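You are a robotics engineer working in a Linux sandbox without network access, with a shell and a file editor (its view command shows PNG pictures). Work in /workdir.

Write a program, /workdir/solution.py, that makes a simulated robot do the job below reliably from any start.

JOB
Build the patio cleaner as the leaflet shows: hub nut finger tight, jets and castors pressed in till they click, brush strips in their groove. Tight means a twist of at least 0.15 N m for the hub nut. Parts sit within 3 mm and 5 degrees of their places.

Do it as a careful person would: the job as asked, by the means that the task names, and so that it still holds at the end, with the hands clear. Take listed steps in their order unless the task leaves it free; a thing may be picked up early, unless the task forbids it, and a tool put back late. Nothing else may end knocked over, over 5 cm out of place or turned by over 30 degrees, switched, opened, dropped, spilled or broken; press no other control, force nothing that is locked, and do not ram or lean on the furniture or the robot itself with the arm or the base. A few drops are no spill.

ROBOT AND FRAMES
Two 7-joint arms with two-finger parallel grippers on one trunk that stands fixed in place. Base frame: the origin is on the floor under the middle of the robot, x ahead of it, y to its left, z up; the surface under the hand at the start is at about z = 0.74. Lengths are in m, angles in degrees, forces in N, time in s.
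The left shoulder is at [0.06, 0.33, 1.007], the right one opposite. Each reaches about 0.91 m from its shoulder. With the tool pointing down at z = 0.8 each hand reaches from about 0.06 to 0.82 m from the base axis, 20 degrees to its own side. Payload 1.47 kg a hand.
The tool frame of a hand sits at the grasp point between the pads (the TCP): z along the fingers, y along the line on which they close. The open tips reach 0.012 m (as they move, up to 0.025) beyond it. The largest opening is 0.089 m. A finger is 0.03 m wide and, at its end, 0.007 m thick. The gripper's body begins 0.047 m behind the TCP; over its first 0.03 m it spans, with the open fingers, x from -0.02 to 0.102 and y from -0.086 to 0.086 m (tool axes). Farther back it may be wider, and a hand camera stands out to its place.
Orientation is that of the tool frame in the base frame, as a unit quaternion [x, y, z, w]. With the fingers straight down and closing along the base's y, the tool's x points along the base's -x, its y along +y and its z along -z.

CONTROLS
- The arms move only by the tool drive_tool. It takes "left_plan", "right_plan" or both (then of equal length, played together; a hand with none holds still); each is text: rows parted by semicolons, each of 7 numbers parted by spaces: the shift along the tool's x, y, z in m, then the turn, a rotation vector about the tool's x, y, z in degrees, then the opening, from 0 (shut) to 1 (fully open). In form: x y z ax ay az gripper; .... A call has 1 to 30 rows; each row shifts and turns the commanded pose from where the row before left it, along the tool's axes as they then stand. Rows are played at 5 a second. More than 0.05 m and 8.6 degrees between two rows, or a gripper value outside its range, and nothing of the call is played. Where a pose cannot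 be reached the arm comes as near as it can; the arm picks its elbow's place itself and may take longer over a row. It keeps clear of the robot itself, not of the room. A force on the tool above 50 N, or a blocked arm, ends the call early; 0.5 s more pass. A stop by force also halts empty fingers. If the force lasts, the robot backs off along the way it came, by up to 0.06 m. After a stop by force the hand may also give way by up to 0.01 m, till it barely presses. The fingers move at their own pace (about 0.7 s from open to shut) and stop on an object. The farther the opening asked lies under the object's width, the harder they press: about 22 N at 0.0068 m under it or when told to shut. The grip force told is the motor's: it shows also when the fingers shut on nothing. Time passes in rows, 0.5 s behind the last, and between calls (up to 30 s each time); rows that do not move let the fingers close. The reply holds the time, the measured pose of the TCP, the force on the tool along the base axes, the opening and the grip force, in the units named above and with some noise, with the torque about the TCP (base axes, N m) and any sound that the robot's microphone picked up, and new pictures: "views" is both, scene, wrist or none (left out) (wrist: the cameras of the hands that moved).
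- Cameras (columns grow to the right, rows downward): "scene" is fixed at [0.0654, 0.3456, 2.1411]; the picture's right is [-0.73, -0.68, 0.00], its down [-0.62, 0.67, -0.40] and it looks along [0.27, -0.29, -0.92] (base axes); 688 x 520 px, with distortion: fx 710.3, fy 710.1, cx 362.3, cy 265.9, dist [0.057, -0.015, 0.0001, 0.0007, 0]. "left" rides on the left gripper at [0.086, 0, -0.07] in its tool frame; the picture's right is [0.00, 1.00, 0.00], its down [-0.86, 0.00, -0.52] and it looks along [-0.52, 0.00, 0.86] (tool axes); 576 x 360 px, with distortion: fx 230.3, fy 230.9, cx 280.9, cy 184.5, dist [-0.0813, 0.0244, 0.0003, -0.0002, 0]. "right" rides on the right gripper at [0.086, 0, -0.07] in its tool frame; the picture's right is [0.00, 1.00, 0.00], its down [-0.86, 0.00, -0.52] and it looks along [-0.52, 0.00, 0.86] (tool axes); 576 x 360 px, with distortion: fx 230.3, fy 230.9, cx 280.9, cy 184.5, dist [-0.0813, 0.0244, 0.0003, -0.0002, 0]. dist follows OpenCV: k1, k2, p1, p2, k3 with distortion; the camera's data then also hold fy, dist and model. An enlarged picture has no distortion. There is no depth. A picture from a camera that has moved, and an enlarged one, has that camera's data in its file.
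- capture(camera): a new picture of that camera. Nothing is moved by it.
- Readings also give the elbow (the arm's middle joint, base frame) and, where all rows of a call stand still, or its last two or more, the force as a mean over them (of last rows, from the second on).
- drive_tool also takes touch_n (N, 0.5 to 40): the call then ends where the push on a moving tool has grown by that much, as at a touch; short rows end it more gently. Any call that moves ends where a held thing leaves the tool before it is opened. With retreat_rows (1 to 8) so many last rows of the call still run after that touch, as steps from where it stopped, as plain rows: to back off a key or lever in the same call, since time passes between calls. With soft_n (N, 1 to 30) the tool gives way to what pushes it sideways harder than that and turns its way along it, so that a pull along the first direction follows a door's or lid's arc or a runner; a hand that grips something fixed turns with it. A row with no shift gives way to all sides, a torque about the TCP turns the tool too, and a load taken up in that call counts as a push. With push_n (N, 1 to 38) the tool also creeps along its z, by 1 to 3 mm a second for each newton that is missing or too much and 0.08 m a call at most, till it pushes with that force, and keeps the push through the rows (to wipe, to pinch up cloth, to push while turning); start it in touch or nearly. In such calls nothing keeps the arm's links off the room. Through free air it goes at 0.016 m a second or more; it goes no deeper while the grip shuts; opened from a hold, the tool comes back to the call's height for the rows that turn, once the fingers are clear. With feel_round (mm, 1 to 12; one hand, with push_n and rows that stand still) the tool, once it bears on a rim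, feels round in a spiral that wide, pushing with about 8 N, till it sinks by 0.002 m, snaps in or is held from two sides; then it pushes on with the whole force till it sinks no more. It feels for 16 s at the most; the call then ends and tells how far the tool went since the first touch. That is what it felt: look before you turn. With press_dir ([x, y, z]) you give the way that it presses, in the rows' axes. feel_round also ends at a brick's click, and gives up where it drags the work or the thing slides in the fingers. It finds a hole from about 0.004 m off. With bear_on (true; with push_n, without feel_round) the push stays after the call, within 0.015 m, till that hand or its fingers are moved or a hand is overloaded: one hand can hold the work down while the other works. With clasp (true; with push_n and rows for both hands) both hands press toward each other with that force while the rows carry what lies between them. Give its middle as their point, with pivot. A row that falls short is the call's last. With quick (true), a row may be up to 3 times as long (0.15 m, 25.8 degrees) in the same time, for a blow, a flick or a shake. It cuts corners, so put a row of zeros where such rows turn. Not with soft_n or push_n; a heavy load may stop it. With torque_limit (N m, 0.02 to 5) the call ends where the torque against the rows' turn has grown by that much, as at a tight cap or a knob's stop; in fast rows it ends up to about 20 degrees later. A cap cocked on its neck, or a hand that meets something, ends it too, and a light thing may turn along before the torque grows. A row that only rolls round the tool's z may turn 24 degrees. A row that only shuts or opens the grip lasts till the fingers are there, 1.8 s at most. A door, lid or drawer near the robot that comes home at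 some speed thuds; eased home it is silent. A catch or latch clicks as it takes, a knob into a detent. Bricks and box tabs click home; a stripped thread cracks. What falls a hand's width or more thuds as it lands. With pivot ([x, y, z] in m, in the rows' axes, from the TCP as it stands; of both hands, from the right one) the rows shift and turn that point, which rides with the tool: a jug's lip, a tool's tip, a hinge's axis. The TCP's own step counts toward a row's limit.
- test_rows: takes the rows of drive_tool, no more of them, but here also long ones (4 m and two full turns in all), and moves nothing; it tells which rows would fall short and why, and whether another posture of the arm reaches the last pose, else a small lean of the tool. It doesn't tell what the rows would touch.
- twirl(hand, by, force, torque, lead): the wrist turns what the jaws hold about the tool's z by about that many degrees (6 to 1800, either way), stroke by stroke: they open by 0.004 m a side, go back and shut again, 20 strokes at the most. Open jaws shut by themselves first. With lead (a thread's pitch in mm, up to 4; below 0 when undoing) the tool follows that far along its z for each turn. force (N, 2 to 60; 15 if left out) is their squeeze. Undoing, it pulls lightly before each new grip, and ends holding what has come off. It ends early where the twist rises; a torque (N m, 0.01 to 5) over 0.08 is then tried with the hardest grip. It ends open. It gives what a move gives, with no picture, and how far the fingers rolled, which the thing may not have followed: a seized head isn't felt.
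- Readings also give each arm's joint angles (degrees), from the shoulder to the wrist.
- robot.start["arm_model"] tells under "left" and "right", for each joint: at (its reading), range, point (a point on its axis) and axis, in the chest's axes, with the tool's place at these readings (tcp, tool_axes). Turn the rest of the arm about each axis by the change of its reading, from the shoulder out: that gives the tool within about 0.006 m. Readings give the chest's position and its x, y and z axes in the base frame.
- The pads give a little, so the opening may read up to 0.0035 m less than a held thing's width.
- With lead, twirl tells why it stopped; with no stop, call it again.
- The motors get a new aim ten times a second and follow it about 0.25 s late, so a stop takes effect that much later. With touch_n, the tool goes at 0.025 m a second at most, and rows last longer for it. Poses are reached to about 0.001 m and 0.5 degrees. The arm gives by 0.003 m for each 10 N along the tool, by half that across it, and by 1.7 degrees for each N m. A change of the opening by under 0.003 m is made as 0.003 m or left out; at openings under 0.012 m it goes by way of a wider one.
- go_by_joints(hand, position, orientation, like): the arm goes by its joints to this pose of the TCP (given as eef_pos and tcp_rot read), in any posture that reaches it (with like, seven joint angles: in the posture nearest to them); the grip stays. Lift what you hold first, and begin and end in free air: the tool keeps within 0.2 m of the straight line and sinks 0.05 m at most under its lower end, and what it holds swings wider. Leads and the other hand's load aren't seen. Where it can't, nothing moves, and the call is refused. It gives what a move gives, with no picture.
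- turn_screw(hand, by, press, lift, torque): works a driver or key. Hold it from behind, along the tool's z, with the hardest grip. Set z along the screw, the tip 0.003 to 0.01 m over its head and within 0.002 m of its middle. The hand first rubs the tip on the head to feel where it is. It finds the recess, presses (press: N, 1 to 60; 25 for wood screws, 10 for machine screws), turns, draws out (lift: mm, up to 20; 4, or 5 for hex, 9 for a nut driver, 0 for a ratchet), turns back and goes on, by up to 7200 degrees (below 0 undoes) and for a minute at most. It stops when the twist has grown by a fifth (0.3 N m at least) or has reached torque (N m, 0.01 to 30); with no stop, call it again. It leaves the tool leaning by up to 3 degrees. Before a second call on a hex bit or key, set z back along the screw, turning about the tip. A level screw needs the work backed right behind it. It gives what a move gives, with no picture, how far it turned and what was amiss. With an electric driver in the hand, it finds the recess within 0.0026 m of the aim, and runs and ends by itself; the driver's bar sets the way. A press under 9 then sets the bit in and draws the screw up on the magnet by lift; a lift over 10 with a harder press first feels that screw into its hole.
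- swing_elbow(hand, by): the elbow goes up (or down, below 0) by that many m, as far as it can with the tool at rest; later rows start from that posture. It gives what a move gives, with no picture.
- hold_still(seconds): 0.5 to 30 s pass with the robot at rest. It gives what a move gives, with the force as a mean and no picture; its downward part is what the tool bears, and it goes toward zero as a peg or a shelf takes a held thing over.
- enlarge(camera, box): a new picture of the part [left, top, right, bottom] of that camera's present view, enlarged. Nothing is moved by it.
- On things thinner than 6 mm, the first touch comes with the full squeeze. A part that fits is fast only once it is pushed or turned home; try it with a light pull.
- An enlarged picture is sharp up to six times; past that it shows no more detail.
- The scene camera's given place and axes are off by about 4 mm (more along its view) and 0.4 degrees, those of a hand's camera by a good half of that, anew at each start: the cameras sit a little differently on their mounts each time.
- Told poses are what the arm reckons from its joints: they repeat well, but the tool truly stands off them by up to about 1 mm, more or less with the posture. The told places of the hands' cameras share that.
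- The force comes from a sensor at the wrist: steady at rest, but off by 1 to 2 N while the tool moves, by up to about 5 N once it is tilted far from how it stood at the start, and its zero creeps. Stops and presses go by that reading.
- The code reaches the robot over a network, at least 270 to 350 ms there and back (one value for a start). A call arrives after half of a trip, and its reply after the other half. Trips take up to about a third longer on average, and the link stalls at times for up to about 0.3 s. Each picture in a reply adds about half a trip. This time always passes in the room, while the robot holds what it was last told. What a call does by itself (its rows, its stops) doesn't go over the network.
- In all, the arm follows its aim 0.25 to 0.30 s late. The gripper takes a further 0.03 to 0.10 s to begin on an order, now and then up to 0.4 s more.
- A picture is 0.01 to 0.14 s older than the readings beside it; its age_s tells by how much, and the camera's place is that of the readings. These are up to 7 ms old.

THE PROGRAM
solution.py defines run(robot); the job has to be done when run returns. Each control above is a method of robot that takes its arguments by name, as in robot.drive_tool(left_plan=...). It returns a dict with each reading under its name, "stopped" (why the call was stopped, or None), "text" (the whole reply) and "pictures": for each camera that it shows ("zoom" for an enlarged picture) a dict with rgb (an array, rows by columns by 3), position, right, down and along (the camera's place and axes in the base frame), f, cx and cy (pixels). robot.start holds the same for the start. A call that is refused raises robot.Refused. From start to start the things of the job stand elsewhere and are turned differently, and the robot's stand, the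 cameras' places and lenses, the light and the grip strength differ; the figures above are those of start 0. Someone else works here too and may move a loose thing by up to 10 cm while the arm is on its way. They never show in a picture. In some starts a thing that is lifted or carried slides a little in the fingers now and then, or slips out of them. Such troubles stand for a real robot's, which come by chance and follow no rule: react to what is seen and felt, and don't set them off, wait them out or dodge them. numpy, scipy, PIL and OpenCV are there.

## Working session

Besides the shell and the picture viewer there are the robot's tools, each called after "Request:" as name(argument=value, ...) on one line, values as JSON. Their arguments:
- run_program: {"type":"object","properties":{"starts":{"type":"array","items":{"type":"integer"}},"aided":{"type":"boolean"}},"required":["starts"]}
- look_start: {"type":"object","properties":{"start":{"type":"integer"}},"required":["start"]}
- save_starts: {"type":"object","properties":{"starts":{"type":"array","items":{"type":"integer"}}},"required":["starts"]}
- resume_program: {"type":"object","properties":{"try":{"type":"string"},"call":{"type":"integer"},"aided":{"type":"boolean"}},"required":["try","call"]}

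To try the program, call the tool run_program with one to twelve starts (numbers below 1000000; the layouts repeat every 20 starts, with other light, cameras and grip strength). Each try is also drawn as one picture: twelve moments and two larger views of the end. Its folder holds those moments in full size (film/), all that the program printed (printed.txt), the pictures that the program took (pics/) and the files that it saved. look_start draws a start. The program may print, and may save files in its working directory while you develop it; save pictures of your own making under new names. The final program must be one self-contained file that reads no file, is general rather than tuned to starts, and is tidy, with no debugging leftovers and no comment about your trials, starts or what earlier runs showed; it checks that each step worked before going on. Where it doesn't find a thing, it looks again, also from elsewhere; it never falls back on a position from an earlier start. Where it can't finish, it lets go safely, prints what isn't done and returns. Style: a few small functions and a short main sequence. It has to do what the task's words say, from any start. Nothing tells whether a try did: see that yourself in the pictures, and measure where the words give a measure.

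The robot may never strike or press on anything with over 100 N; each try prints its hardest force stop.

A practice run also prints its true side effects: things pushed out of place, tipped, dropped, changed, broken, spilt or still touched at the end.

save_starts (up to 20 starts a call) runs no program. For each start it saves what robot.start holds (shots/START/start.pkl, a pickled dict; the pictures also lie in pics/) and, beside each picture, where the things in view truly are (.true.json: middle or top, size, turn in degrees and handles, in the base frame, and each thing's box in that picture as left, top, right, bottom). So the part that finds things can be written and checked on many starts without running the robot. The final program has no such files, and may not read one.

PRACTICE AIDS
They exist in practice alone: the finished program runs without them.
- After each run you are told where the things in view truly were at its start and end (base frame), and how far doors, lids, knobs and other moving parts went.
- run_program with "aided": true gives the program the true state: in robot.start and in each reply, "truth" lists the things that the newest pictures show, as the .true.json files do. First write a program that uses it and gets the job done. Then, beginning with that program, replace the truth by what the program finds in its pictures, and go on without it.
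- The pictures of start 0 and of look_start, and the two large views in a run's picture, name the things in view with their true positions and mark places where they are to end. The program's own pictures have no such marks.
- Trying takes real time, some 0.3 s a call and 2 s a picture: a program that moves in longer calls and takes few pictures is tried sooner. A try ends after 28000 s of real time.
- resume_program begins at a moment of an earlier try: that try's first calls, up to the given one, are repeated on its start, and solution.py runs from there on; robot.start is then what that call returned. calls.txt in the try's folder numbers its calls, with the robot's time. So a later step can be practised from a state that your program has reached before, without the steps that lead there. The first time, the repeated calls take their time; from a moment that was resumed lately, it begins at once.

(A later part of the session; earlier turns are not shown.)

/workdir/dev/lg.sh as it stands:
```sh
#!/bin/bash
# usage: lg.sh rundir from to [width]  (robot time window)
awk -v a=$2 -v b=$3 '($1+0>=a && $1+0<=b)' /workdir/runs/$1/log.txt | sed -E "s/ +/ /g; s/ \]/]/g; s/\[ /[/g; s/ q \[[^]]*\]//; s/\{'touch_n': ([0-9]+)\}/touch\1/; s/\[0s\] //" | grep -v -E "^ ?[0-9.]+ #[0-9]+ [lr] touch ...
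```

Request:
run_program(starts=[46,49,50,52,55,57,58,96,63,71,73,74], aided=true)

```text
start 46: the program ran to its end; ended at 1768 s after 693 calls; force stops 0; side effects: none; picture: runs/034_start46/film.png
truly, at the start (base frame, m): ball bearing middle [0.312, -0.204, 0.752], turned -156.0 degrees; nylon sleeve middle [0.528, -0.268, 0.755], turned 23.0 degrees; spray bar middle [0.427, -0.25, 0.758], turned -90.0 degrees; brush strip middle [0.336, 0.274, 0.766], turned 74.0 degrees; brush strip middle [0.445, 0.24, 0.766], turned -90.0 degrees; brush strip middle [0.507, 0.24, 0.766], turned -90.0 degrees; brush strip middle [0.594, 0.282, 0.766], turned 95.0 degrees; hub nut middle [0.37, -0.25, 0.757], turned -76.0 degrees; water jet middle [0.624, -0.165, 0.759], turned 87.0 degrees; water jet middle [0.352, -0.045, 0.759], turned -84.0 degrees; ball castor middle [0.534, -0.169, 0.764], turned -176.0 degrees; ball castor middle [0.647, -0.226, 0.753], turned -179.0 degrees; ball castor middle [0.617, -0.342, 0.764], turned -64.0 degrees; ball castor middle [0.344, -0.33, 0.763], turned -130.0 degrees; cleaner deck middle [0.495, 0.0, 0.779], turned -90.0 degrees; cleaner job board middle [0.475, 0.0, 0.754], turned -90.0 degrees
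truly, at the end (base frame, m): ball bearing middle [0.495, 0.0, 0.765], turned 173.0 degrees; nylon sleeve middle [0.495, 0.0, 0.775], turned 73.0 degrees; spray bar middle [0.495, 0.001, 0.788], turned -98.0 degrees; brush strip middle [0.481, -0.098, 0.8], turned 172.0 degrees; brush strip middle [0.593, -0.013, 0.8], turned -98.0 degrees; brush strip middle [0.397, 0.013, 0.8], turned 82.0 degrees; brush strip middle [0.508, 0.098, 0.8], turned -8.0 degrees; hub nut middle [0.495, 0.0, 0.804], turned -69.0 degrees; water jet middle [0.506, 0.083, 0.798], turned -86.0 degrees; water jet middle [0.483, -0.082, 0.798], turned 88.0 degrees; ball castor middle [0.577, -0.108, 0.799], turned -41.0 degrees; ball castor middle [0.603, 0.083, 0.799], turned 40.0 degrees; ball castor middle [0.412, 0.109, 0.799], turned 48.0 degrees; ball castor middle [0.386, -0.082, 0.799], turned 142.0 degrees

start 49: the program ran to its end; ended at 2316 s after 923 calls; force stops 0; side effects: none; picture: runs/034_start49/film.png
truly, at the start (base frame, m): ball bearing middle [0.327, -0.01, 0.755], turned 31.0 degrees; nylon sleeve middle [0.338, -0.149, 0.755], turned 141.0 degrees; spray bar middle [0.427, -0.15, 0.758], turned -90.0 degrees; brush strip middle [0.383, 0.34, 0.766], turned -90.0 degrees; brush strip middle [0.445, 0.34, 0.766], turned -90.0 degrees; brush strip middle [0.507, 0.368, 0.766], turned 89.0 degrees; brush strip middle [0.605, 0.398, 0.766], turned -43.0 degrees; hub nut middle [0.342, 0.078, 0.757], turned 91.0 degrees; water jet middle [0.649, 0.009, 0.749], turned -160.0 degrees; water jet middle [0.536, -0.163, 0.759], turned 131.0 degrees; ball castor middle [0.493, -0.065, 0.764], turned -33.0 degrees; ball castor middle [0.669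, -0.111, 0.753], turned 7.0 degrees; ball castor middle [0.374, -0.214, 0.764], turned 7.0 degrees; ball castor middle [0.537, -0.218, 0.764], turned 158.0 degrees; cleaner deck middle [0.495, 0.1, 0.779], turned -90.0 degrees; cleaner job board middle [0.475, 0.1, 0.754], turned -90.0 degrees
truly, at the end (base frame, m): ball bearing middle [0.488, 0.103, 0.765], turned 34.0 degrees; nylon sleeve middle [0.488, 0.103, 0.775], turned 151.0 degrees; spray bar middle [0.488, 0.103, 0.788], turned -93.0 degrees; brush strip middle [0.485, 0.004, 0.8], turned 178.0 degrees; brush strip middle [0.39, 0.105, 0.8], turned 88.0 degrees; brush strip middle [0.491, 0.202, 0.8], turned -2.0 degrees; brush strip middle [0.587, 0.1, 0.8], turned -92.0 degrees; hub nut middle [0.488, 0.103, 0.804], turned 80.0 degrees; water jet middle [0.492, 0.186, 0.798], turned 49.0 degrees; water jet middle [0.484, 0.02, 0.798], turned 75.0 degrees; ball castor middle [0.389, 0.009, 0.799], turned -128.0 degrees; ball castor middle [0.582, 0.004, 0.799], turned 31.0 degrees; ball castor middle [0.395, 0.202, 0.799], turned 92.0 degrees; ball castor middle [0.587, 0.196, 0.799], turned 74.0 degrees

start 50: the program ran to its end; ended at 1530 s after 621 calls; force stops 0; side effects: none; picture: runs/034_start50/film.png
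truly, at the start (base frame, m): ball bearing middle [0.411, -0.154, 0.755], turned -176.0 degrees; nylon sleeve middle [0.505, -0.301, 0.755], turned 77.0 degrees; spray bar middle [0.388, -0.349, 0.758], turned 177.0 degrees; brush strip middle [0.383, 0.24, 0.766], turned -90.0 degrees; brush strip middle [0.445, 0.24, 0.766], turned -90.0 degrees; brush strip middle [0.507, 0.24, 0.766], turned -90.0 degrees; brush strip middle [0.598, 0.281, 0.766], turned 100.0 degrees; hub nut middle [0.512, -0.348, 0.757], turned 174.0 degrees; water jet middle [0.497, -0.171, 0.759], turned 125.0 degrees; water jet middle [0.364, -0.221, 0.759], turned -173.0 degrees; ball castor middle [0.639, -0.18, 0.754], turned -2.0 degrees; ball castor middle [0.573, -0.217, 0.774], turned -90.0 degrees; ball castor middle [0.599, -0.385, 0.753], turned -78.0 degrees; ball castor middle [0.446, -0.245, 0.764], turned 67.0 degrees; cleaner deck middle [0.495, 0.0, 0.779], turned -90.0 degrees; cleaner job board middle [0.475, 0.0, 0.754], turned -90.0 degrees
truly, at the end (base frame, m): ball bearing middle [0.497, -0.002, 0.765], turned -156.0 degrees; nylon sleeve middle [0.497, -0.001, 0.775], turned 17.0 degrees; spray bar middle [0.497, -0.001, 0.788], turned -90.0 degrees; brush strip middle [0.498, -0.1, 0.8], turned -179.0 degrees; brush strip middle [0.596, -0.001, 0.8], turned -90.0 degrees; brush strip middle [0.496, 0.097, 0.8], turned 0.0 degrees; brush strip middle [0.398, -0.002, 0.8], turned 91.0 degrees; hub nut middle [0.497, -0.002, 0.804], turned -142.0 degrees; water jet middle [0.497, 0.082, 0.798], turned -101.0 degrees; water jet middle [0.497, -0.084, 0.798], turned -79.0 degrees; ball castor middle [0.4, 0.094, 0.799], turned 92.0 degrees; ball castor middle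 [0.401, -0.099, 0.799], turned -74.0 degrees; ball castor middle [0.592, 0.095, 0.799], turned -47.0 degrees; ball castor middle [0.594, -0.097, 0.799], turned -93.0 degrees

start 52: the program ran to its end; ended at 1700 s after 681 calls; force stops 0; side effects: none; picture: runs/034_start52/film.png
truly, at the start (base frame, m): ball bearing middle [0.273, -0.264, 0.755], turned -13.0 degrees; nylon sleeve middle [0.372, -0.232, 0.755], turned 166.0 degrees; spray bar middle [0.289, -0.396, 0.758], turned 83.0 degrees; brush strip middle [0.321, 0.199, 0.766], turned 101.0 degrees; brush strip middle [0.395, 0.19, 0.766], turned -90.0 degrees; brush strip middle [0.457, 0.19, 0.766], turned -90.0 degrees; brush strip middle [0.58, 0.271, 0.763], turned -123.0 degrees; hub nut middle [0.453, -0.355, 0.757], turned -103.0 degrees; water jet middle [0.48, -0.286, 0.759], turned -49.0 degrees; water jet middle [0.569, -0.316, 0.759], turned -74.0 degrees; ball castor middle [0.482, -0.217, 0.764], turned -1.0 degrees; ball castor middle [0.631, -0.174, 0.753], turned -159.0 degrees; ball castor middle [0.395, -0.326, 0.763], turned 78.0 degrees; ball castor middle [0.366, -0.275, 0.764], turned 166.0 degrees; cleaner deck middle [0.445, -0.05, 0.779], turned -90.0 degrees; cleaner job board middle [0.425, -0.05, 0.754], turned -90.0 degrees
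truly, at the end (base frame, m): ball bearing middle [0.446, -0.053, 0.765], turned 20.0 degrees; nylon sleeve middle [0.447, -0.053, 0.775], turned 119.0 degrees; spray bar middle [0.447, -0.053, 0.788], turned -89.0 degrees; brush strip middle [0.448, -0.152, 0.8], turned -180.0 degrees; brush strip middle [0.545, -0.052, 0.8], turned -90.0 degrees; brush strip middle [0.348, -0.054, 0.8], turned 90.0 degrees; brush strip middle [0.446, 0.045, 0.8], turned 1.0 degrees; hub nut middle [0.447, -0.053, 0.804], turned 19.0 degrees; water jet middle [0.445, 0.03, 0.798], turned 7.0 degrees; water jet middle [0.448, -0.136, 0.798], turned 103.0 degrees; ball castor middle [0.543, -0.149, 0.799], turned -88.0 degrees; ball castor middle [0.542, 0.044, 0.799], turned -151.0 degrees; ball castor middle [0.35, 0.042, 0.799], turned 170.0 degrees; ball castor middle [0.351, -0.15, 0.799], turned -105.0 degrees

start 55: the program ran to its end; ended at 1758 s after 685 calls; force stops 0; side effects: none; picture: runs/034_start55/film.png
truly, at the start (base frame, m): ball bearing middle [0.271, -0.222, 0.755], turned -100.0 degrees; nylon sleeve middle [0.451, -0.435, 0.755], turned -161.0 degrees; spray bar middle [0.377, -0.35, 0.758], turned -90.0 degrees; brush strip middle [0.285, 0.153, 0.766], turned -81.0 degrees; brush strip middle [0.395, 0.14, 0.766], turned -90.0 degrees; brush strip middle [0.457, 0.14, 0.766], turned -90.0 degrees; brush strip middle [0.613, 0.23, 0.755], turned 108.0 degrees; hub nut middle [0.324, -0.415, 0.757], turned -34.0 degrees; water jet middle [0.57, -0.303, 0.759], turned 5.0 degrees; water jet middle [0.481, -0.349, 0.759], turned 176.0 degrees; ball castor middle [0.603, -0.253, 0.753], turned 82.0 degrees; ball castor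 middle [0.482, -0.292, 0.763], turned 135.0 degrees; ball castor middle [0.569, -0.37, 0.764], turned 156.0 degrees; ball castor middle [0.482, -0.434, 0.764], turned 158.0 degrees; cleaner deck middle [0.445, -0.1, 0.779], turned -90.0 degrees; cleaner job board middle [0.425, -0.1, 0.754], turned -90.0 degrees
truly, at the end (base frame, m): ball bearing middle [0.443, -0.1, 0.765], turned -93.0 degrees; nylon sleeve middle [0.443, -0.1, 0.775], turned -124.0 degrees; spray bar middle [0.443, -0.101, 0.788], turned 82.0 degrees; brush strip middle [0.431, -0.199, 0.8], turned 173.0 degrees; brush strip middle [0.542, -0.112, 0.8], turned -97.0 degrees; brush strip middle [0.455, -0.003, 0.8], turned -7.0 degrees; brush strip middle [0.346, -0.088, 0.8], turned 83.0 degrees; hub nut middle [0.443, -0.101, 0.804], turned 4.0 degrees; water jet middle [0.454, -0.018, 0.798], turned -31.0 degrees; water jet middle [0.432, -0.183, 0.798], turned 80.0 degrees; ball castor middle [0.55, -0.017, 0.799], turned 78.0 degrees; ball castor middle [0.527, -0.208, 0.799], turned -66.0 degrees; ball castor middle [0.36, 0.007, 0.799], turned 102.0 degrees; ball castor middle [0.336, -0.184, 0.799], turned -54.0 degrees

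start 57: the program ran to its end; ended at 1696 s after 692 calls; force stops 0; side effects: none; picture: runs/034_start57/film.png
truly, at the start (base frame, m): ball bearing middle [0.365, -0.15, 0.753], turned -23.0 degrees; nylon sleeve middle [0.578, -0.266, 0.755], turned 62.0 degrees; spray bar middle [0.483, -0.25, 0.758], turned 100.0 degrees; brush strip middle [0.396, 0.292, 0.766], turned -150.0 degrees; brush strip middle [0.495, 0.29, 0.766], turned -90.0 degrees; brush strip middle [0.557, 0.29, 0.766], turned -90.0 degrees; brush strip middle [0.66, 0.322, 0.766], turned 60.0 degrees; hub nut middle [0.417, -0.265, 0.757], turned 79.0 degrees; water jet middle [0.669, -0.186, 0.759], turned -51.0 degrees; water jet middle [0.592, -0.196, 0.759], turned -164.0 degrees; ball castor middle [0.582, -0.1, 0.764], turned -5.0 degrees; ball castor middle [0.703, -0.136, 0.753], turned 28.0 degrees; ball castor middle [0.715, -0.311, 0.753], turned 6.0 degrees; ball castor middle [0.715, -0.262, 0.753], turned -4.0 degrees; cleaner deck middle [0.545, 0.05, 0.779], turned -90.0 degrees; cleaner job board middle [0.525, 0.05, 0.754], turned -90.0 degrees
truly, at the end (base frame, m): ball bearing middle [0.544, 0.051, 0.765], turned 89.0 degrees; nylon sleeve middle [0.544, 0.051, 0.775], turned 76.0 degrees; spray bar middle [0.544, 0.051, 0.788], turned 75.0 degrees; brush strip middle [0.516, -0.044, 0.8], turned 164.0 degrees; brush strip middle [0.639, 0.023, 0.8], turned -106.0 degrees; brush strip middle [0.449, 0.078, 0.8], turned 74.0 degrees; brush strip middle [0.571, 0.146, 0.8], turned -16.0 degrees; hub nut middle [0.544, 0.051, 0.804], turned 89.0 degrees; water jet middle [0.566, 0.131, 0.798], turned -93.0 degrees; water jet middle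 [0.523, -0.03, 0.798], turned -35.0 degrees; ball castor middle [0.61, -0.068, 0.799], turned -71.0 degrees; ball castor middle [0.425, -0.015, 0.799], turned -58.0 degrees; ball castor middle [0.478, 0.17, 0.799], turned 72.0 degrees; ball castor middle [0.663, 0.116, 0.799], turned 48.0 degrees

start 58: the program ran to its end; ended at 2039 s after 844 calls; force stops 0; side effects: none; picture: runs/034_start58/film.png
truly, at the start (base frame, m): ball bearing middle [0.37, -0.265, 0.755], turned -90.0 degrees; nylon sleeve middle [0.481, -0.447, 0.755], turned 90.0 degrees; spray bar middle [0.427, -0.35, 0.758], turned -90.0 degrees; brush strip middle [0.383, 0.14, 0.766], turned -90.0 degrees; brush strip middle [0.445, 0.14, 0.766], turned -90.0 degrees; brush strip middle [0.507, 0.14, 0.766], turned -90.0 degrees; brush strip middle [0.605, 0.178, 0.766], turned -66.0 degrees; hub nut middle [0.34, -0.419, 0.757], turned -143.0 degrees; water jet middle [0.652, -0.317, 0.749], turned 171.0 degrees; water jet middle [0.476, -0.408, 0.759], turned -57.0 degrees; ball castor middle [0.517, -0.264, 0.764], turned 47.0 degrees; ball castor middle [0.662, -0.29, 0.753], turned -59.0 degrees; ball castor middle [0.532, -0.45, 0.764], turned 173.0 degrees; ball castor middle [0.607, -0.433, 0.763], turned 149.0 degrees; cleaner deck middle [0.495, -0.1, 0.779], turned -90.0 degrees; cleaner job board middle [0.475, -0.1, 0.754], turned -90.0 degrees
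truly, at the end (base frame, m): ball bearing middle [0.491, -0.099, 0.765], turned 37.0 degrees; nylon sleeve middle [0.491, -0.099, 0.775], turned 121.0 degrees; spray bar middle [0.491, -0.099, 0.788], turned -35.0 degrees; brush strip middle [0.488, -0.197, 0.8], turned 178.0 degrees; brush strip middle [0.59, -0.102, 0.8], turned -92.0 degrees; brush strip middle [0.393, -0.096, 0.8], turned 88.0 degrees; brush strip middle [0.494, -0.001, 0.8], turned -2.0 degrees; hub nut middle [0.491, -0.099, 0.804], turned -101.0 degrees; water jet middle [0.559, -0.147, 0.798], turned -79.0 degrees; water jet middle [0.423, -0.051, 0.798], turned 170.0 degrees; ball castor middle [0.392, -0.192, 0.799], turned -79.0 degrees; ball castor middle [0.59, -0.006, 0.799], turned -14.0 degrees; ball castor middle [0.584, -0.198, 0.799], turned -66.0 degrees; ball castor middle [0.398, 0.0, 0.799], turned 177.0 degrees

start 96: the program ran to its end; ended at 1724 s after 719 calls; force stops 0; side effects: none; picture: runs/034_start96/film.png
truly, at the start (base frame, m): ball bearing middle [0.392, -0.086, 0.755], turned -167.0 degrees; nylon sleeve middle [0.385, -0.251, 0.755], turned 10.0 degrees; spray bar middle [0.466, -0.29, 0.758], turned -107.0 degrees; brush strip middle [0.433, 0.29, 0.766], turned -90.0 degrees; brush strip middle [0.495, 0.29, 0.766], turned -90.0 degrees; brush strip middle [0.571, 0.328, 0.766], turned -62.0 degrees; brush strip middle [0.717, 0.363, 0.755], turned -93.0 degrees; hub nut middle [0.563, -0.256, 0.757], turned 58.0 degrees; water jet middle [0.679, -0.137, 0.759], turned 124.0 degrees; water jet middle [0.579, -0.301, 0.759], turned -115.0 degrees; ball castor middle [0.531, -0.102, 0.764], turned 103.0 degrees;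 ball castor middle [0.582, -0.14, 0.764], turned 145.0 degrees; ball castor middle [0.664, -0.321, 0.757], turned -95.0 degrees; ball castor middle [0.693, -0.219, 0.754], turned 85.0 degrees; cleaner deck middle [0.545, 0.05, 0.779], turned -90.0 degrees; cleaner job board middle [0.525, 0.05, 0.754], turned -90.0 degrees
truly, at the end (base frame, m): ball bearing middle [0.545, 0.048, 0.765], turned -176.0 degrees; nylon sleeve middle [0.544, 0.048, 0.775], turned 34.0 degrees; spray bar middle [0.545, 0.048, 0.788], turned -101.0 degrees; brush strip middle [0.53, -0.05, 0.8], turned 172.0 degrees; brush strip middle [0.447, 0.062, 0.8], turned 82.0 degrees; brush strip middle [0.559, 0.146, 0.8], turned -8.0 degrees; brush strip middle [0.642, 0.034, 0.8], turned -98.0 degrees; hub nut middle [0.545, 0.048, 0.804], turned -11.0 degrees; water jet middle [0.56, 0.13, 0.798], turned 33.0 degrees; water jet middle [0.529, -0.033, 0.798], turned 66.0 degrees; ball castor middle [0.463, 0.157, 0.799], turned 98.0 degrees; ball castor middle [0.653, 0.13, 0.799], turned 62.0 degrees; ball castor middle [0.627, -0.06, 0.799], turned -109.0 degrees; ball castor middle [0.436, -0.034, 0.799], turned -131.0 degrees

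start 63: the program ran to its end; ended at 1694 s after 681 calls; force stops 0; side effects: none; picture: runs/034_start63/film.png
truly, at the start (base frame, m): ball bearing middle [0.423, -0.171, 0.755], turned -124.0 degrees; nylon sleeve middle [0.447, -0.084, 0.755], turned -97.0 degrees; spray bar middle [0.527, -0.25, 0.758], turned -90.0 degrees; brush strip middle [0.461, 0.261, 0.766], turned 77.0 degrees; brush strip middle [0.545, 0.24, 0.766], turned -90.0 degrees; brush strip middle [0.621, 0.265, 0.766], turned 93.0 degrees; brush strip middle [0.695, 0.269, 0.766], turned -99.0 degrees; hub nut middle [0.459, -0.356, 0.757], turned -10.0 degrees; water jet middle [0.597, -0.205, 0.764], turned -90.0 degrees; water jet middle [0.678, -0.358, 0.759], turned 16.0 degrees; ball castor middle [0.722, -0.165, 0.763], turned 51.0 degrees; ball castor middle [0.632, -0.145, 0.764], turned 1.0 degrees; ball castor middle [0.57, -0.252, 0.765], turned 165.0 degrees; ball castor middle [0.595, -0.344, 0.764], turned 34.0 degrees; cleaner deck middle [0.595, 0.0, 0.779], turned -90.0 degrees; cleaner job board middle [0.575, 0.0, 0.754], turned -90.0 degrees
truly, at the end (base frame, m): ball bearing middle [0.594, 0.0, 0.765], turned -133.0 degrees; nylon sleeve middle [0.594, 0.0, 0.775], turned -90.0 degrees; spray bar middle [0.594, 0.0, 0.788], turned 84.0 degrees; brush strip middle [0.691, -0.014, 0.8], turned -98.0 degrees; brush strip middle [0.58, -0.098, 0.8], turned 172.0 degrees; brush strip middle [0.608, 0.098, 0.8], turned -8.0 degrees; brush strip middle [0.496, 0.014, 0.8], turned 82.0 degrees; hub nut middle [0.594, 0.0, 0.804], turned 26.0 degrees; water jet middle [0.586, -0.083, 0.798], turned -80.0 degrees; water jet middle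 [0.602, 0.082, 0.798], turned -82.0 degrees; ball castor middle [0.512, 0.109, 0.799], turned 57.0 degrees; ball castor middle [0.676, -0.109, 0.799], turned -76.0 degrees; ball castor middle [0.485, -0.082, 0.799], turned -104.0 degrees; ball castor middle [0.702, 0.082, 0.799], turned 48.0 degrees

start 71: the program ran to its end; ended at 1662 s after 663 calls; force stops 0; side effects: none; picture: runs/034_start71/film.png
truly, at the start (base frame, m): ball bearing middle [0.396, -0.173, 0.755], turned 64.0 degrees; nylon sleeve middle [0.543, -0.311, 0.755], turned -149.0 degrees; spray bar middle [0.477, -0.25, 0.758], turned -90.0 degrees; brush strip middle [0.434, 0.24, 0.766], turned -90.0 degrees; brush strip middle [0.477, 0.282, 0.766], turned 90.0 degrees; brush strip middle [0.558, 0.24, 0.766], turned -90.0 degrees; brush strip middle [0.61, 0.285, 0.766], turned 88.0 degrees; hub nut middle [0.395, -0.326, 0.757], turned 28.0 degrees; water jet middle [0.689, 0.019, 0.749], turned -155.0 degrees; water jet middle [0.382, -0.004, 0.759], turned 179.0 degrees; ball castor middle [0.735, -0.163, 0.753], turned 141.0 degrees; ball castor middle [0.673, -0.171, 0.764], turned -93.0 degrees; ball castor middle [0.391, -0.223, 0.763], turned 101.0 degrees; ball castor middle [0.802, -0.286, 0.753], turned 5.0 degrees; cleaner deck middle [0.545, 0.0, 0.779], turned -90.0 degrees; cleaner job board middle [0.525, 0.0, 0.754], turned -90.0 degrees
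truly, at the end (base frame, m): ball bearing middle [0.545, 0.002, 0.765], turned 27.0 degrees; nylon sleeve middle [0.545, 0.002, 0.775], turned -109.0 degrees; spray bar middle [0.545, 0.002, 0.788], turned -94.0 degrees; brush strip middle [0.538, -0.096, 0.8], turned 176.0 degrees; brush strip middle [0.553, 0.1, 0.8], turned -5.0 degrees; brush strip middle [0.643, -0.005, 0.8], turned -94.0 degrees; brush strip middle [0.447, 0.009, 0.8], turned 86.0 degrees; hub nut middle [0.545, 0.002, 0.804], turned 55.0 degrees; water jet middle [0.552, 0.085, 0.798], turned -81.0 degrees; water jet middle [0.539, -0.08, 0.798], turned -108.0 degrees; ball castor middle [0.456, 0.105, 0.799], turned 119.0 degrees; ball castor middle [0.648, 0.091, 0.799], turned 74.0 degrees; ball castor middle [0.634, -0.101, 0.799], turned -108.0 degrees; ball castor middle [0.442, -0.087, 0.799], turned 167.0 degrees

start 73: the program ran to its end; ended at 1628 s after 647 calls; force stops 0; side effects: none; picture: runs/034_start73/film.png
truly, at the start (base frame, m): ball bearing middle [0.353, -0.153, 0.755], turned -31.0 degrees; nylon sleeve middle [0.519, -0.303, 0.755], turned 9.0 degrees; spray bar middle [0.427, -0.25, 0.758], turned -90.0 degrees; brush strip middle [0.384, 0.24, 0.766], turned -90.0 degrees; brush strip middle [0.446, 0.24, 0.766], turned -90.0 degrees; brush strip middle [0.508, 0.24, 0.766], turned -90.0 degrees; brush strip middle [0.595, 0.335, 0.766], turned -113.0 degrees; hub nut middle [0.341, -0.042, 0.757], turned -77.0 degrees; water jet middle [0.502, -0.146, 0.759], turned 24.0 degrees; water jet middle [0.349, -0.354, 0.759], turned -110.0 degrees; ball castor middle [0.656, -0.18, 0.753], turned -13.0 degrees; ball castor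 middle [0.614, -0.23, 0.764], turned -170.0 degrees; ball castor middle [0.468, -0.348, 0.764], turned 156.0 degrees; ball castor middle [0.613, -0.322, 0.763], turned 174.0 degrees; cleaner deck middle [0.495, 0.0, 0.779], turned -90.0 degrees; cleaner job board middle [0.475, 0.0, 0.754], turned -90.0 degrees
truly, at the end (base frame, m): ball bearing middle [0.494, -0.002, 0.765], turned -37.0 degrees; nylon sleeve middle [0.494, -0.002, 0.775], turned 46.0 degrees; spray bar middle [0.494, -0.002, 0.788], turned -97.0 degrees; brush strip middle [0.502, 0.097, 0.8], turned -5.0 degrees; brush strip middle [0.592, -0.01, 0.8], turned -95.0 degrees; brush strip middle [0.486, -0.1, 0.8], turned 175.0 degrees; brush strip middle [0.396, 0.006, 0.8], turned 85.0 degrees; hub nut middle [0.494, -0.002, 0.804], turned -70.0 degrees; water jet middle [0.504, 0.08, 0.798], turned -103.0 degrees; water jet middle [0.484, -0.084, 0.798], turned 118.0 degrees; ball castor middle [0.406, 0.102, 0.799], turned 162.0 degrees; ball castor middle [0.39, -0.09, 0.799], turned -68.0 degrees; ball castor middle [0.582, -0.105, 0.799], turned -89.0 degrees; ball castor middle [0.597, 0.087, 0.799], turned 61.0 degrees

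start 74: the program ran to its end; ended at 1711 s after 731 calls; force stops 0; side effects: none; picture: runs/034_start74/film.png
truly, at the start (base frame, m): ball bearing middle [0.313, -0.129, 0.752], turned 51.0 degrees; nylon sleeve middle [0.525, -0.254, 0.755], turned 107.0 degrees; spray bar middle [0.427, -0.2, 0.758], turned -90.0 degrees; brush strip middle [0.383, 0.29, 0.766], turned -90.0 degrees; brush strip middle [0.445, 0.29, 0.766], turned -90.0 degrees; brush strip middle [0.551, 0.37, 0.766], turned -85.0 degrees; brush strip middle [0.624, 0.299, 0.766], turned -99.0 degrees; hub nut middle [0.371, -0.307, 0.757], turned 131.0 degrees; water jet middle [0.605, -0.117, 0.759], turned 23.0 degrees; water jet middle [0.467, -0.257, 0.759], turned -65.0 degrees; ball castor middle [0.48, -0.102, 0.764], turned 157.0 degrees; ball castor middle [0.534, -0.113, 0.764], turned -134.0 degrees; ball castor middle [0.645, -0.295, 0.754], turned -41.0 degrees; ball castor middle [0.534, -0.298, 0.764], turned 151.0 degrees; cleaner deck middle [0.495, 0.05, 0.779], turned -90.0 degrees; cleaner job board middle [0.475, 0.05, 0.754], turned -90.0 degrees
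truly, at the end (base frame, m): ball bearing middle [0.494, 0.051, 0.765], turned -97.0 degrees; nylon sleeve middle [0.494, 0.051, 0.775], turned 130.0 degrees; spray bar middle [0.494, 0.051, 0.788], turned -98.0 degrees; brush strip middle [0.479, -0.047, 0.8], turned 171.0 degrees; brush strip middle [0.508, 0.148, 0.8], turned -8.0 degrees; brush strip middle [0.591, 0.035, 0.8], turned -99.0 degrees; brush strip middle [0.396, 0.066, 0.8], turned 81.0 degrees; hub nut middle [0.494, 0.051, 0.804], turned 152.0 degrees; water jet middle [0.483, -0.031, 0.798], turned 127.0 degrees; water jet middle [0.505, 0.133, 0.798], turned 134.0 degrees; ball castor middle [0.574, -0.059, 0.799], turned -39.0 degrees; ball castor middle [0.384, -0.03, 0.799], turned -91.0 degrees; ball castor middle [0.413, 0.16, 0.799], turned 120.0 degrees; ball castor middle [0.603, 0.131, 0.799], turned 47.0 degrees
```

```bash
cd /workdir; python3 dev/sum.py 034 2>&1 | cut -c1-420; for s in 57 46 50; do grep -h "twirl" runs/034_start$s/log.txt | sed -E "s/ +/ /g; s/\{[^}]*\}//; s/ q \[[^]]*\]//" | cut -c1-230 | tail -3; grep -A2 screw_down runs/034_start$s/log.txt | grep follow_deck | cut -c1-130; done
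```

```text
46: bea | sle pickfail@242. | bar | nut | jet relay. | jet relay. | cas relay. | cas relay. | cas | cas relay. | str | str | str | str ['END 1767s']
49: bea | sle | bar | nut | jet relay. | jet NOPLAN@712 SHOVE@726 relay. | cas relay. | cas | cas | cas follow_deckF@1266 follow_deckF@1279 follow_deckF@1292 follow_deckF@1305 follow_deckF@1318 follow_deckF@1331 LOST@1337 follow_deckF@1401 follow_deckF@1415 follow_deckF@1428 follow_deckF@1441 follow_deckF@1454 follow_deckF@1468 LOST@1473 follow_deckF@1551 follow_deckF@1564 f lower_inF@1602 follow_deckF@1615 follow_de
50: bea | sle | bar | nut | jet relay. | jet | cas | cas | cas relay. | cas relay. | str | str | str | str ['END 1529s']
52: bea | sle | bar | nut | jet relay. | jet NOPLAN@744 SHOVE@757 relay. | cas | cas relay. | cas relay. | cas | str | str | str | str ['END 1699s']
55: bea | sle | bar | nut | jet | jet relay pickfail@683 relay. | cas relay. | cas | cas relay. | cas relay. | str relay. | str | str | str ['END 1756s']
57: bea | sle | bar f. | nut pickfail@393. | jet relay. | jet relay short@811 LOST@811. | cas | cas short@1043 LOST@1043 relay. | cas relay. | cas | str | str | str | str ['END 1695s']
58: bea | sle | bar pickfail@293. | nut | jet | jet NOPLAN@685 SHOVE@698 relay relay REFUSED@854 REFUSED@857 short@857 REFUSED@863 REFUSED@867 short@867 press_homeF@922. SWING@1065 relay. | cas | cas | cas relay. | cas follow_deckF@1647. | str | str | str lower_stripF@1906. | str ['END 2038s']
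63: bea | sle | bar pickfail@300 relay. | nut | jet | jet relay. | cas | cas relay. | cas relay. | cas relay follow_deckF@1350. | str | str | str | str ['END 1693s']
71: bea f. | sle | bar | nut | jet relay. | jet | cas relay. | cas | cas follow_deckF@1137. | cas relay pickfail@1236 relay. | str | str | str | str ['END 1660s']
73: bea | sle pickfail@240 pickfail@272. | bar | nut | jet relay. | jet | cas relay. | cas relay. | cas | cas | str | str | str | str ['END 1627s']
74: bea f. | sle | bar | nut | jet NOPLAN@578 SHOVE@591. | jet relay pickfail@758. | cas | cas REFUSED@1002 REFUSED@1006 short@1006 REFUSED@1012 REFUSED@1015 short@1015 REFUSED@1023 REFUSED@1027 short@1027 REFUSED@1035 REFUSED@1038 short@1038 REFUSED@1042 REFUSED@1044 short@1044 REFUSED@1054 REFUSED@1058 short@1058 LOST@1058. | cas relay. | cas relay. | str | str | str | str ['END 1710s']
96: bea | sle | bar | nut | jet relay. | jet | cas relay. | cas | cas relay. | cas relay follow_deckF@1324. | str relay. | str | str | str ['END 1723s']
 546.2 #191 r twirl  [544.2 51. 829.8] w40.7 F [0.1 0. 0. ] ['fingers rolled: 720.0', 'strokes: 5']
 603.5 #192 r twirl  [544.1 49.9 826.9] w40.7 F [0.2 0. 0.1] ['fingers rolled: 669.0', 'strokes: 6', 'stopped: the twist at the wrist rose to the torque asked for']
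 616.0 #193 r twirl  [543.7 49.5 827. ] w42.2 F [ 0.5 -0.1 -0.3] ['fingers rolled: 12.0', 'strokes: 2', 'stopped: the twist at the wrist rose to the torque asked for']
 631.8 follow_deck z58 #202 [4s] True deck [544  50 779] err [-0.4  0.5  0.1] tilt 0/0 yaw -16.4/-106.0
 529.2 #178 r twirl  [494.2 1.1 829.3] w41.3 F [ 0.1 -0.1 -0.1] ['fingers rolled: 720.0', 'strokes: 5']
 586.0 #179 r twirl  [493.3 1.6 826.5] w40.9 F [ 0.2 0.3 -0.3] ['fingers rolled: 672.0', 'strokes: 6', 'stopped: the twist at the wrist rose to the torque asked for']
 597.7 #180 r twirl  [493.2 1.2 826.4] w42.0 F [0.1 0. 0.2] ['fingers rolled: 1.0', 'strokes: 2', 'stopped: the twist at the wrist rose to the torque asked for']
 612.9 follow_deck z59 #189 [4s] True deck [494   0 779] err [ 0.2  0.2 -0.4] tilt 0/0 yaw -7.4/-97.0
 494.1 #170 r twirl  [496.9 -0.5 828.2] w40.6 F [ 0.2 -0.5 -0.4] ['fingers rolled: 720.0', 'strokes: 6']
 550.3 #171 r twirl  [497.3 -0.3 826.4] w40.6 F [ 0.3 -0.4 -0.4] ['fingers rolled: 700.0', 'strokes: 7', 'stopped: the twist at the wrist rose to the torque asked for']
 562.3 #172 r twirl  [497.5 -0.4 826.4] w40.6 F [ 0. -0.9 0. ] ['fingers rolled: 1.0', 'strokes: 2', 'stopped: the twist at the wrist rose to the torque asked for']
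 576.6 follow_deck z53 #181 [5s] True deck [497  -1 779] err [-0.2  0.7 -0.2] tilt 0/0 yaw 0.4/-89.0
```

```bash
cd /workdir && for f in runs/03[34]_start*/log.txt; do echo -n "$(echo $f | cut -c15-16): "; grep -h "twirl" $f | sed -E "s/.*fingers rolled: ([0-9.-]+).*/\1/" | tr '\n' ' '; grep -A2 screw_down $f | grep follow_deck | sed -E 's/.*yaw/yaw/' | tr '\n' ' '; echo; done | paste - - ; dev/lg.sh 034_start74 985 1075 330 | grep -v -E "scan z|follow_deck"| head -24
```

```text
40: 720.0 720.0 673.0 1.0 yaw -0.1/-90.0 	41: 720.0 720.0 706.0 1.0 yaw 1.4/-89.0 
42: 720.0 720.0 700.0 1.0 yaw -2.7/-93.0 	43: 720.0 720.0 659.0 1.0 yaw -6.8/-97.0 
44: 720.0 720.0 671.0 1.0 yaw -2.8/-92.0 	45: 720.0 720.0 669.0 1.0 yaw -1.3/-91.0 
47: 720.0 720.0 720.0 1.0 1.0 yaw 1.3/-89.0 	48: 720.0 720.0 720.0 2.0 2.0 yaw 0.8/-89.0 
51: 720.0 720.0 669.0 22.0 yaw -0.4/-91.0 	53: 720.0 720.0 672.0 1.0 yaw -7.4/-97.0 
54: 720.0 720.0 673.0 1.0 yaw -0.3/-90.0 	59: 720.0 720.0 673.0 1.0 yaw -0.6/-91.0 
46: 720.0 720.0 672.0 1.0 yaw -7.4/-97.0 	49: 720.0 720.0 674.0 1.0 yaw -0.4/-91.0 
50: 720.0 720.0 700.0 1.0 yaw 0.4/-89.0 	52: 720.0 720.0 720.0 2.0 1.0 yaw 0.8/-89.0 
55: 720.0 720.0 692.0 1.0 yaw -7.3/-97.0 	57: 720.0 720.0 669.0 12.0 yaw -16.4/-106.0 
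58: 720.0 720.0 684.0 1.0 yaw -1.6/-91.0 	63: 720.0 720.0 669.0 1.0 yaw -8.2/-98.0 
71: 720.0 720.0 672.0 1.0 yaw -5.3/-95.0 	73: 720.0 720.0 673.0 22.0 yaw -3.8/-94.0 
74: 720.0 720.0 672.0 1.0 yaw -8.4/-98.0 	96: 720.0 720.0 668.0 1.0 yaw -8.0/-98.0 
 995.4 pick z95 #377 ok w26.0 fit q0.64 d [-0.8 1.1 0.4 0.1 -0.1 1.5]
1002.7 REFUSED go_by_joints it found no way there; nothing moved
1006.5 REFUSED go_by_joints it found no way there; nothing moved
1006.5 travel z95 #381 SHORT r [362 -28 839] lean 50 cam+50 roll -53 miss [0.5 0.3 90.4 0.2 -0.2 0.]
1006.5 measure_held z96 #382 castor [384 -32 918] err [-1.7 -0.9 -0.7] tilt 2/1 yaw 66.4/145.0 q0.75 slide [0.3 0.6 -0.8 0.6 -0.7 1.4]
1010.4 #384 r {} [385.8 128.5 871.5] w26.0 F [0.5 0.3 -0.4] ['right hand out of reach, approached as far as the arm can: row 6 (row 6: the arm would meet the other arm; short by 0.03 m and 2.0 degrees)']
1012.4 #385 r {} [385. 128.8 911.1] w26.0 F [0.1 0.2 -0.4] ['right hand out of reach, approached as far as the arm can: row 2 (row 2: the arm would meet the other arm; short by 0.018 m and 0.0 degrees)']
1012.4 REFUSED go_by_joints it found no way there; nothing moved
1014.0 #386 r {} [385.1 128.7 910.7] w26.0 F [0.3 0.2 -0.4] ['right hand out of reach, approached as far as the arm can: row 2 (row 2: the arm would meet the other arm; short by 0.029 m and 1.0 degrees)']
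1015.0 #387 r {} [385.1 128.7 910.7] w26.0 F [0.4 0.3 -0.3] ['right hand out of reach, approached as far as the arm can: row 1 (row 1: the arm would meet the other arm; short by 0.019 m and 0.0 degrees)']
1015.0 REFUSED go_by_joints it found no way there; nothing moved
1015.0 travel z97 #387 SHORT r [389 157 838] lean 51 cam+51 roll -48 miss [-3.7 -28.1 73. 0.2 0.1 -2.3]
1015.0 measure_held z98 #388 castor [407 129 900] err [-1.7 -1.7 0.1] tilt 0/1 yaw 79.8/158.0 q0.77 slide [0.1 0.2 0. -0.2 0.2 -0.5]
1023.8 REFUSED go_by_joints it found no way there; nothing moved
1027.5 REFUSED go_by_joints it found no way there; nothing moved
1027.5 travel z99 #393 SHORT r [381 -55 837] lean 51 cam+51 roll 42 miss [0.2 0.4 92.7 -0.1 0.1 0.]
1027.5 measure_held z100 #394 castor [385 -32 920] err [-0.1 -1.2 -0.2] tilt 0/1 yaw 156.9/-125.0 q0.77 slide [0.4 0. 0.1 -0.1 0.2 -0.1]
1034.3 #396 r {} [364.4 -29.7 868.1] w26.0 F [0.5 0.1 -0.6] ["right hand out of reach, approached as far as the arm can: row 20 (row 20: the arm would meet the robot's body; short by 0.004 m and 5.0 degrees)"]
1035.7 REFUSED go_by_joints it found no way there; nothing moved
1037.2 #398 r {} [364.1 -30.1 928.5] w26.0 F [0.3 -0.2 -0.6] ["right hand out of reach, approached as far as the arm can: row 2 (row 2: the arm would meet the robot's body; short by 0.022 m and 3.0 degrees)"]
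1038.3 REFUSED go_by_joints it found no way there; nothing moved
1038.3 travel z101 #399 SHORT r [362 -28 837] lean 50 cam+50 roll -53 miss [1.9 -2.1 92.9 -1.6 5. 8.9]
1038.3 measure_held z102 #400 castor [385 -31 917] err [-1.7 -1.4 -0.2] tilt 6/5 yaw 75.9/154.0 q0.75 slide [-0.2 0. -0.2 0. -0.4 0.]
1041.3 #402 r {} [364.6 -28.4 929.3] w26.0 F [0.6 0. -0.2] ["right hand out of reach, approached as far as the arm can: row 2 (row 2: the arm would meet the robot's body; short by 0.039 m and 2.0 degrees)"]
```

```bash
cd /workdir && dev/lg.sh 034_start49 1230 1300 200; dev/lg.sh 034_start49 1540 2080 170 | grep -v -E "scan z|measure_held"; grep -h "follow_deck.*False" runs/03[34]_start*/log.txt | wc -l
```

```text
1240.2 inspect z113 #484 [2s] castor [374 -215 763] err [-0.7 -1. -1.1] tilt 90/90 yaw 7.4/7.0 q0.57
1240.2 choose_way z113 #485 [3s] c14.7 r [376 -228 781] lean 40 cam-40 roll -100 w26+10 in hand [5. -0. 19.4]
1257.7 pick z114 #493 ok w25.9 fit q0.65 d [-0.6 -0.2 0.5 0.4 0.1 -0.1]
1266.5 measure_held z115 #496 castor [397 196 827] err [0.4 0.1 0.5] tilt 1/1 yaw -134.8/-65.0 q0.77 slide [-0.3 0.4 -0.5 0.2 -0.7 0.4]
1266.5 follow_deck z116 #497 False deck [492 101 779] err [-0.9 -0.4 -0.3] tilt 0/0 yaw 0.3/-90.0
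1272.0 follow_deck z117 #499 [3s] True deck [493 101 778] err [-0.4 0.1 -0.6] tilt 0/0 yaw 0.2/-90.0
1279.4 measure_held z118 #501 castor [397 197 827] err [-0.4 -0. 1.] tilt 1/1 yaw -134.5/-65.0 q0.78 slide [-0. 0.2 -0. -0.3 0. -0.6]
1279.4 follow_deck z119 #502 False deck [493 101 778] err [-0.4 0.1 -0.6] tilt 0/0 yaw 0.2/-90.0
1284.9 follow_deck z120 #504 [3s] True deck [493 101 778] err [-0.4 -0.3 -0.6] tilt 0/0 yaw 0.2/-90.0
1292.2 measure_held z121 #506 castor [397 196 826] err [0.2 0.3 0.] tilt 1/1 yaw -134.7/-65.0 q0.78 slide [-0.1 0.1 0. -0.2 -0. -0.4]
1292.2 follow_deck z122 #507 False deck [493 101 778] err [-0.4 -0.3 -0.6] tilt 0/0 yaw 0.2/-90.0
1297.7 follow_deck z123 #509 [3s] True deck [492 101 779] err [-0.6 -0.1 -0.5] tilt 0/0 yaw 0.2/-90.0
1546.4 pick z156 #602 ok w25.5 fit q0.67 d [-0.4 0.9 0.4 -0. -0.4 0.7]
1551.9 follow_deck z158 #605 False deck [493 101 778] err [-0.4 0.1 -0.6] tilt 0/0 yaw 0.2/-90.0
1557.3 follow_deck z159 #607 [3s] True deck [493 101 778] err [-0.4 -0.1 -0.7] tilt 0/0 yaw 0.2/-90.0
1564.7 follow_deck z161 #610 False deck [493 101 778] err [-0.4 -0.1 -0.7] tilt 0/0 yaw 0.2/-90.0
1570.2 follow_deck z162 #612 [3s] True deck [492 101 779] err [-0.5 0. -0.5] tilt 0/0 yaw 0.2/-90.0
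1577.8 follow_deck z164 #615 True deck [493 102 778] err [-0.2 1.1 -0.9] tilt 0/0 yaw 0.5/-90.0
1577.8 line_up z164 #615 [8s] r [408 184 813] lean 50 cam+50 roll 78
1583.0 #617 r touch6 [409. 184.4 819.6] w25.5 F [3.4 2. -0.5] ['touched']
1585.9 #618 r {'push_n': 8} [409.1 184.4 819.4] w25.5 F [1.8 -1.3 6.5] []
1602.9 #619 r {'push_n': 8, 'feel_round': 3} [408.9 186.2 818.9] w25.5 F [-0.3 -1.8 6.5] ['the right tool went since the first touch: [-0.0004, 0.0017, -0.0005]']
1602.9 lower_in z164 #619 False off [1. 2. 5.6]
1611.7 follow_deck z166 #627 True deck [488 106 779] err [0. 0.8 -0.2] tilt 0/0 yaw -0.6/-92.0
1615.1 follow_deck z168 #630 False deck [488 106 779] err [0. 0.8 -0.2] tilt 0/0 yaw -0.6/-92.0
1620.7 follow_deck z169 #632 [3s] True deck [488 105 779] err [-0.3 -0.2 -0.4] tilt 0/0 yaw -1.4/-92.0
1628.0 follow_deck z171 #635 False deck [488 105 779] err [-0.3 -0.2 -0.4] tilt 0/0 yaw -1.4/-92.0
1633.5 follow_deck z172 #637 [3s] True deck [488 105 779] err [-0. -0.2 -0.4] tilt 0/0 yaw -1.4/-92.0
1641.1 follow_deck z174 #640 False deck [488 105 779] err [-0. -0.2 -0.4] tilt 0/0 yaw -1.4/-92.0
1646.6 follow_deck z175 #642 [3s] True deck [488 105 779] err [-0.1 -0.3 -0.3] tilt 0/0 yaw -1.4/-92.0
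1653.9 follow_deck z177 #645 False deck [488 105 779] err [-0.1 -0.3 -0.3] tilt 0/0 yaw -1.4/-92.0
1659.5 follow_deck z178 #647 [3s] True deck [488 105 779] err [-0.2 -0.3 -0.4] tilt 0/0 yaw -1.4/-92.0
1667.3 follow_deck z180 #650 False deck [488 105 779] err [-0.2 -0.3 -0.4] tilt 0/0 yaw -1.4/-92.0
1672.9 follow_deck z181 #652 [3s] True deck [488 105 778] err [-0.2 -0.2 -0.6] tilt 0/0 yaw -1.4/-92.0
1672.9 line_up z181 #652 [21s] LOST
1691.7 lay_down z181 #657 [1s] castor [392.1 -219.9 762.6] tilt 90 r [357 -200 854] lean 40 cam-40 roll 127
1709.1 inspect z183 #666 [2s] castor [386 -218 763] err [0.4 -0.5 -0.5] tilt 90/90 yaw -121.0/-121.0 q0.50
1709.1 choose_way z183 #667 [4s] c15.1 r [375 -211 781] lean 40 cam-40 roll 128 w26+10 in hand [5. 0. 19.4]
1732.5 pick z184 #676 ok w25.5 fit q0.66 d [0.1 1.1 0.4 -0.2 -0.4 0.2]
1737.3 follow_deck z186 #679 False deck [488 105 778] err [-0.2 -0.2 -0.6] tilt 0/0 yaw -1.4/-92.0
1742.8 follow_deck z187 #681 [3s] True deck [488 105 779] err [-0.2 -0.4 -0.5] tilt 0/0 yaw -1.4/-92.0
1750.4 follow_deck z189 #684 False deck [488 105 779] err [-0.2 -0.4 -0.5] tilt 0/0 yaw -1.4/-92.0
1755.9 follow_deck z190 #686 [3s] True deck [488 105 778] err [-0.1 -0.4 -0.6] tilt 0/0 yaw -1.4/-92.0
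1762.9 follow_deck z192 #689 False deck [488 105 778] err [-0.1 -0.4 -0.6] tilt 0/0 yaw -1.4/-92.0
1768.4 follow_deck z193 #691 [3s] True deck [488 105 778] err [-0. -0.3 -0.5] tilt 0/0 yaw -1.4/-92.0
1775.6 follow_deck z195 #694 False deck [488 105 778] err [-0. -0.3 -0.5] tilt 0/0 yaw -1.4/-92.0
1781.1 follow_deck z196 #696 [3s] True deck [488 105 779] err [0.1 -0.1 -0.4] tilt 0/0 yaw -1.4/-92.0
1788.3 follow_deck z198 #699 False deck [488 105 779] err [0.1 -0.1 -0.4] tilt 0/0 yaw -1.4/-92.0
1793.7 follow_deck z199 #701 [3s] True deck [488 105 778] err [-0.2 -0.4 -0.5] tilt 0/0 yaw -1.4/-92.0
1801.0 follow_deck z201 #704 False deck [488 105 778] err [-0.2 -0.4 -0.5] tilt 0/0 yaw -1.4/-92.0
1806.4 follow_deck z202 #706 [3s] True deck [488 105 779] err [-0. -0.1 -0.4] tilt 0/0 yaw -1.4/-92.0
1806.4 line_up z202 #706 [22s] LOST
1826.3 lay_down z202 #711 [1s] castor [495. -205.2 762.6] tilt 90 r [496 -239 855] lean 39 cam-39 roll -102
1837.2 inspect z204 #716 [2s] castor [496 -212 763] err [-0.1 -0.8 -0.1] tilt 90/90 yaw -0.8/0.0 q0.52
1837.2 choose_way z204 #717 [3s] c15.4 r [496 -227 783] lean 40 cam-40 roll -104 w26+10 in hand [5. 0. 21.9]
1860.1 pick z205 #726 ok w25.5 fit q0.65 d [-1. -0. -0.1 0.4 -0. -0.4]
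1871.0 follow_deck z207 #730 False deck [488 105 779] err [-0. -0.1 -0.4] tilt 0/0 yaw -1.4/-92.0
1876.5 follow_deck z208 #732 [3s] True deck [488 105 779] err [-0.2 -0.4 -0.3] tilt 0/0 yaw -1.4/-92.0
1884.0 follow_deck z210 #735 False deck [488 105 779] err [-0.2 -0.4 -0.3] tilt 0/0 yaw -1.4/-92.0
1889.5 follow_deck z211 #737 [3s] True deck [488 105 779] err [-0.2 -0.2 -0.4] tilt 0/0 yaw -1.4/-92.0
1896.8 follow_deck z213 #740 False deck [488 105 779] err [-0.2 -0.2 -0.4] tilt 0/0 yaw -1.4/-92.0
1902.3 follow_deck z214 #742 [3s] True deck [488 105 779] err [0.1 -0.2 -0.4] tilt 0/0 yaw -1.4/-92.0
1909.7 follow_deck z216 #745 False deck [488 105 779] err [0.1 -0.2 -0.4] tilt 0/0 yaw -1.4/-92.0
1915.2 follow_deck z217 #747 [3s] True deck [488 105 778] err [-0.2 -0.3 -0.5] tilt 0/0 yaw -1.3/-92.0
1922.7 follow_deck z219 #750 False deck [488 105 778] err [-0.2 -0.3 -0.5] tilt 0/0 yaw -1.3/-92.0
1928.2 follow_deck z220 #752 [3s] True deck [488 105 779] err [-0. -0.2 -0.4] tilt 0/0 yaw -1.4/-92.0
1935.6 follow_deck z222 #755 False deck [488 105 779] err [-0. -0.2 -0.4] tilt 0/0 yaw -1.4/-92.0
1941.2 follow_deck z223 #757 [3s] True deck [488 105 779] err [-0.3 -0.2 -0.5] tilt 0/0 yaw -1.3/-92.0
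1941.2 line_up z223 #757 [23s] LOST
1960.0 lay_down z223 #762 [1s] castor [392.7 -80.2 762.6] tilt 90 r [356 -81 857] lean 39 cam-39 roll 139
1979.5 inspect z225 #768 [2s] castor [387 -80 763] err [0.3 -0.5 0.1] tilt 90/90 yaw -91.1/-90.0 q0.46
1993.7 choose_way z225 #771 [6s] c15.1 l [374 -80 781] lean 40 cam+40 roll 52 w26+10 in hand [-5. -0. 19.4]
1999.2 follow_deck z226 #773 [3s] True deck [489 105 779] err [0.8 0.3 0.3] tilt 0/0 yaw -1.4/-92.0
2016.3 pick z227 #781 ok w25.5 fit q0.63 d [0.6 0.6 -0. 0. 0. 0.9]
2035.0 line_up z228 #787 l [390 222 815] lean 49 cam-49 roll 122
2039.7 lower_in z228 #789 True off [0. 0. 0.]
2053.3 #795 l touch3 [395.1 202.8 845.4] w0.0 F [0.4 1.1 0.] ['touched']
2055.6 #796 l {'push_n': 14} [395.3 202.7 844.] w0.0 F [-3.3 3.1 13.8] ['heard: snap']
2056.6 press_home z228 #797 True
2072.4 follow_deck z232 #808 [5s] True deck [489 105 779] err [1. 0.4 0.4] tilt 0/0 yaw -1.4/-92.0
2072.4 look_at_seat z232 #808 [6s] castor [395 204 799] err [0.1 -0.3 -0.1] tilt 0/0 yaw 13.6/92.0 q0.62 off [-0.1 -0.2 0.5] []
2072.4 install z232 #808 [171s] ======== castor True
37
```

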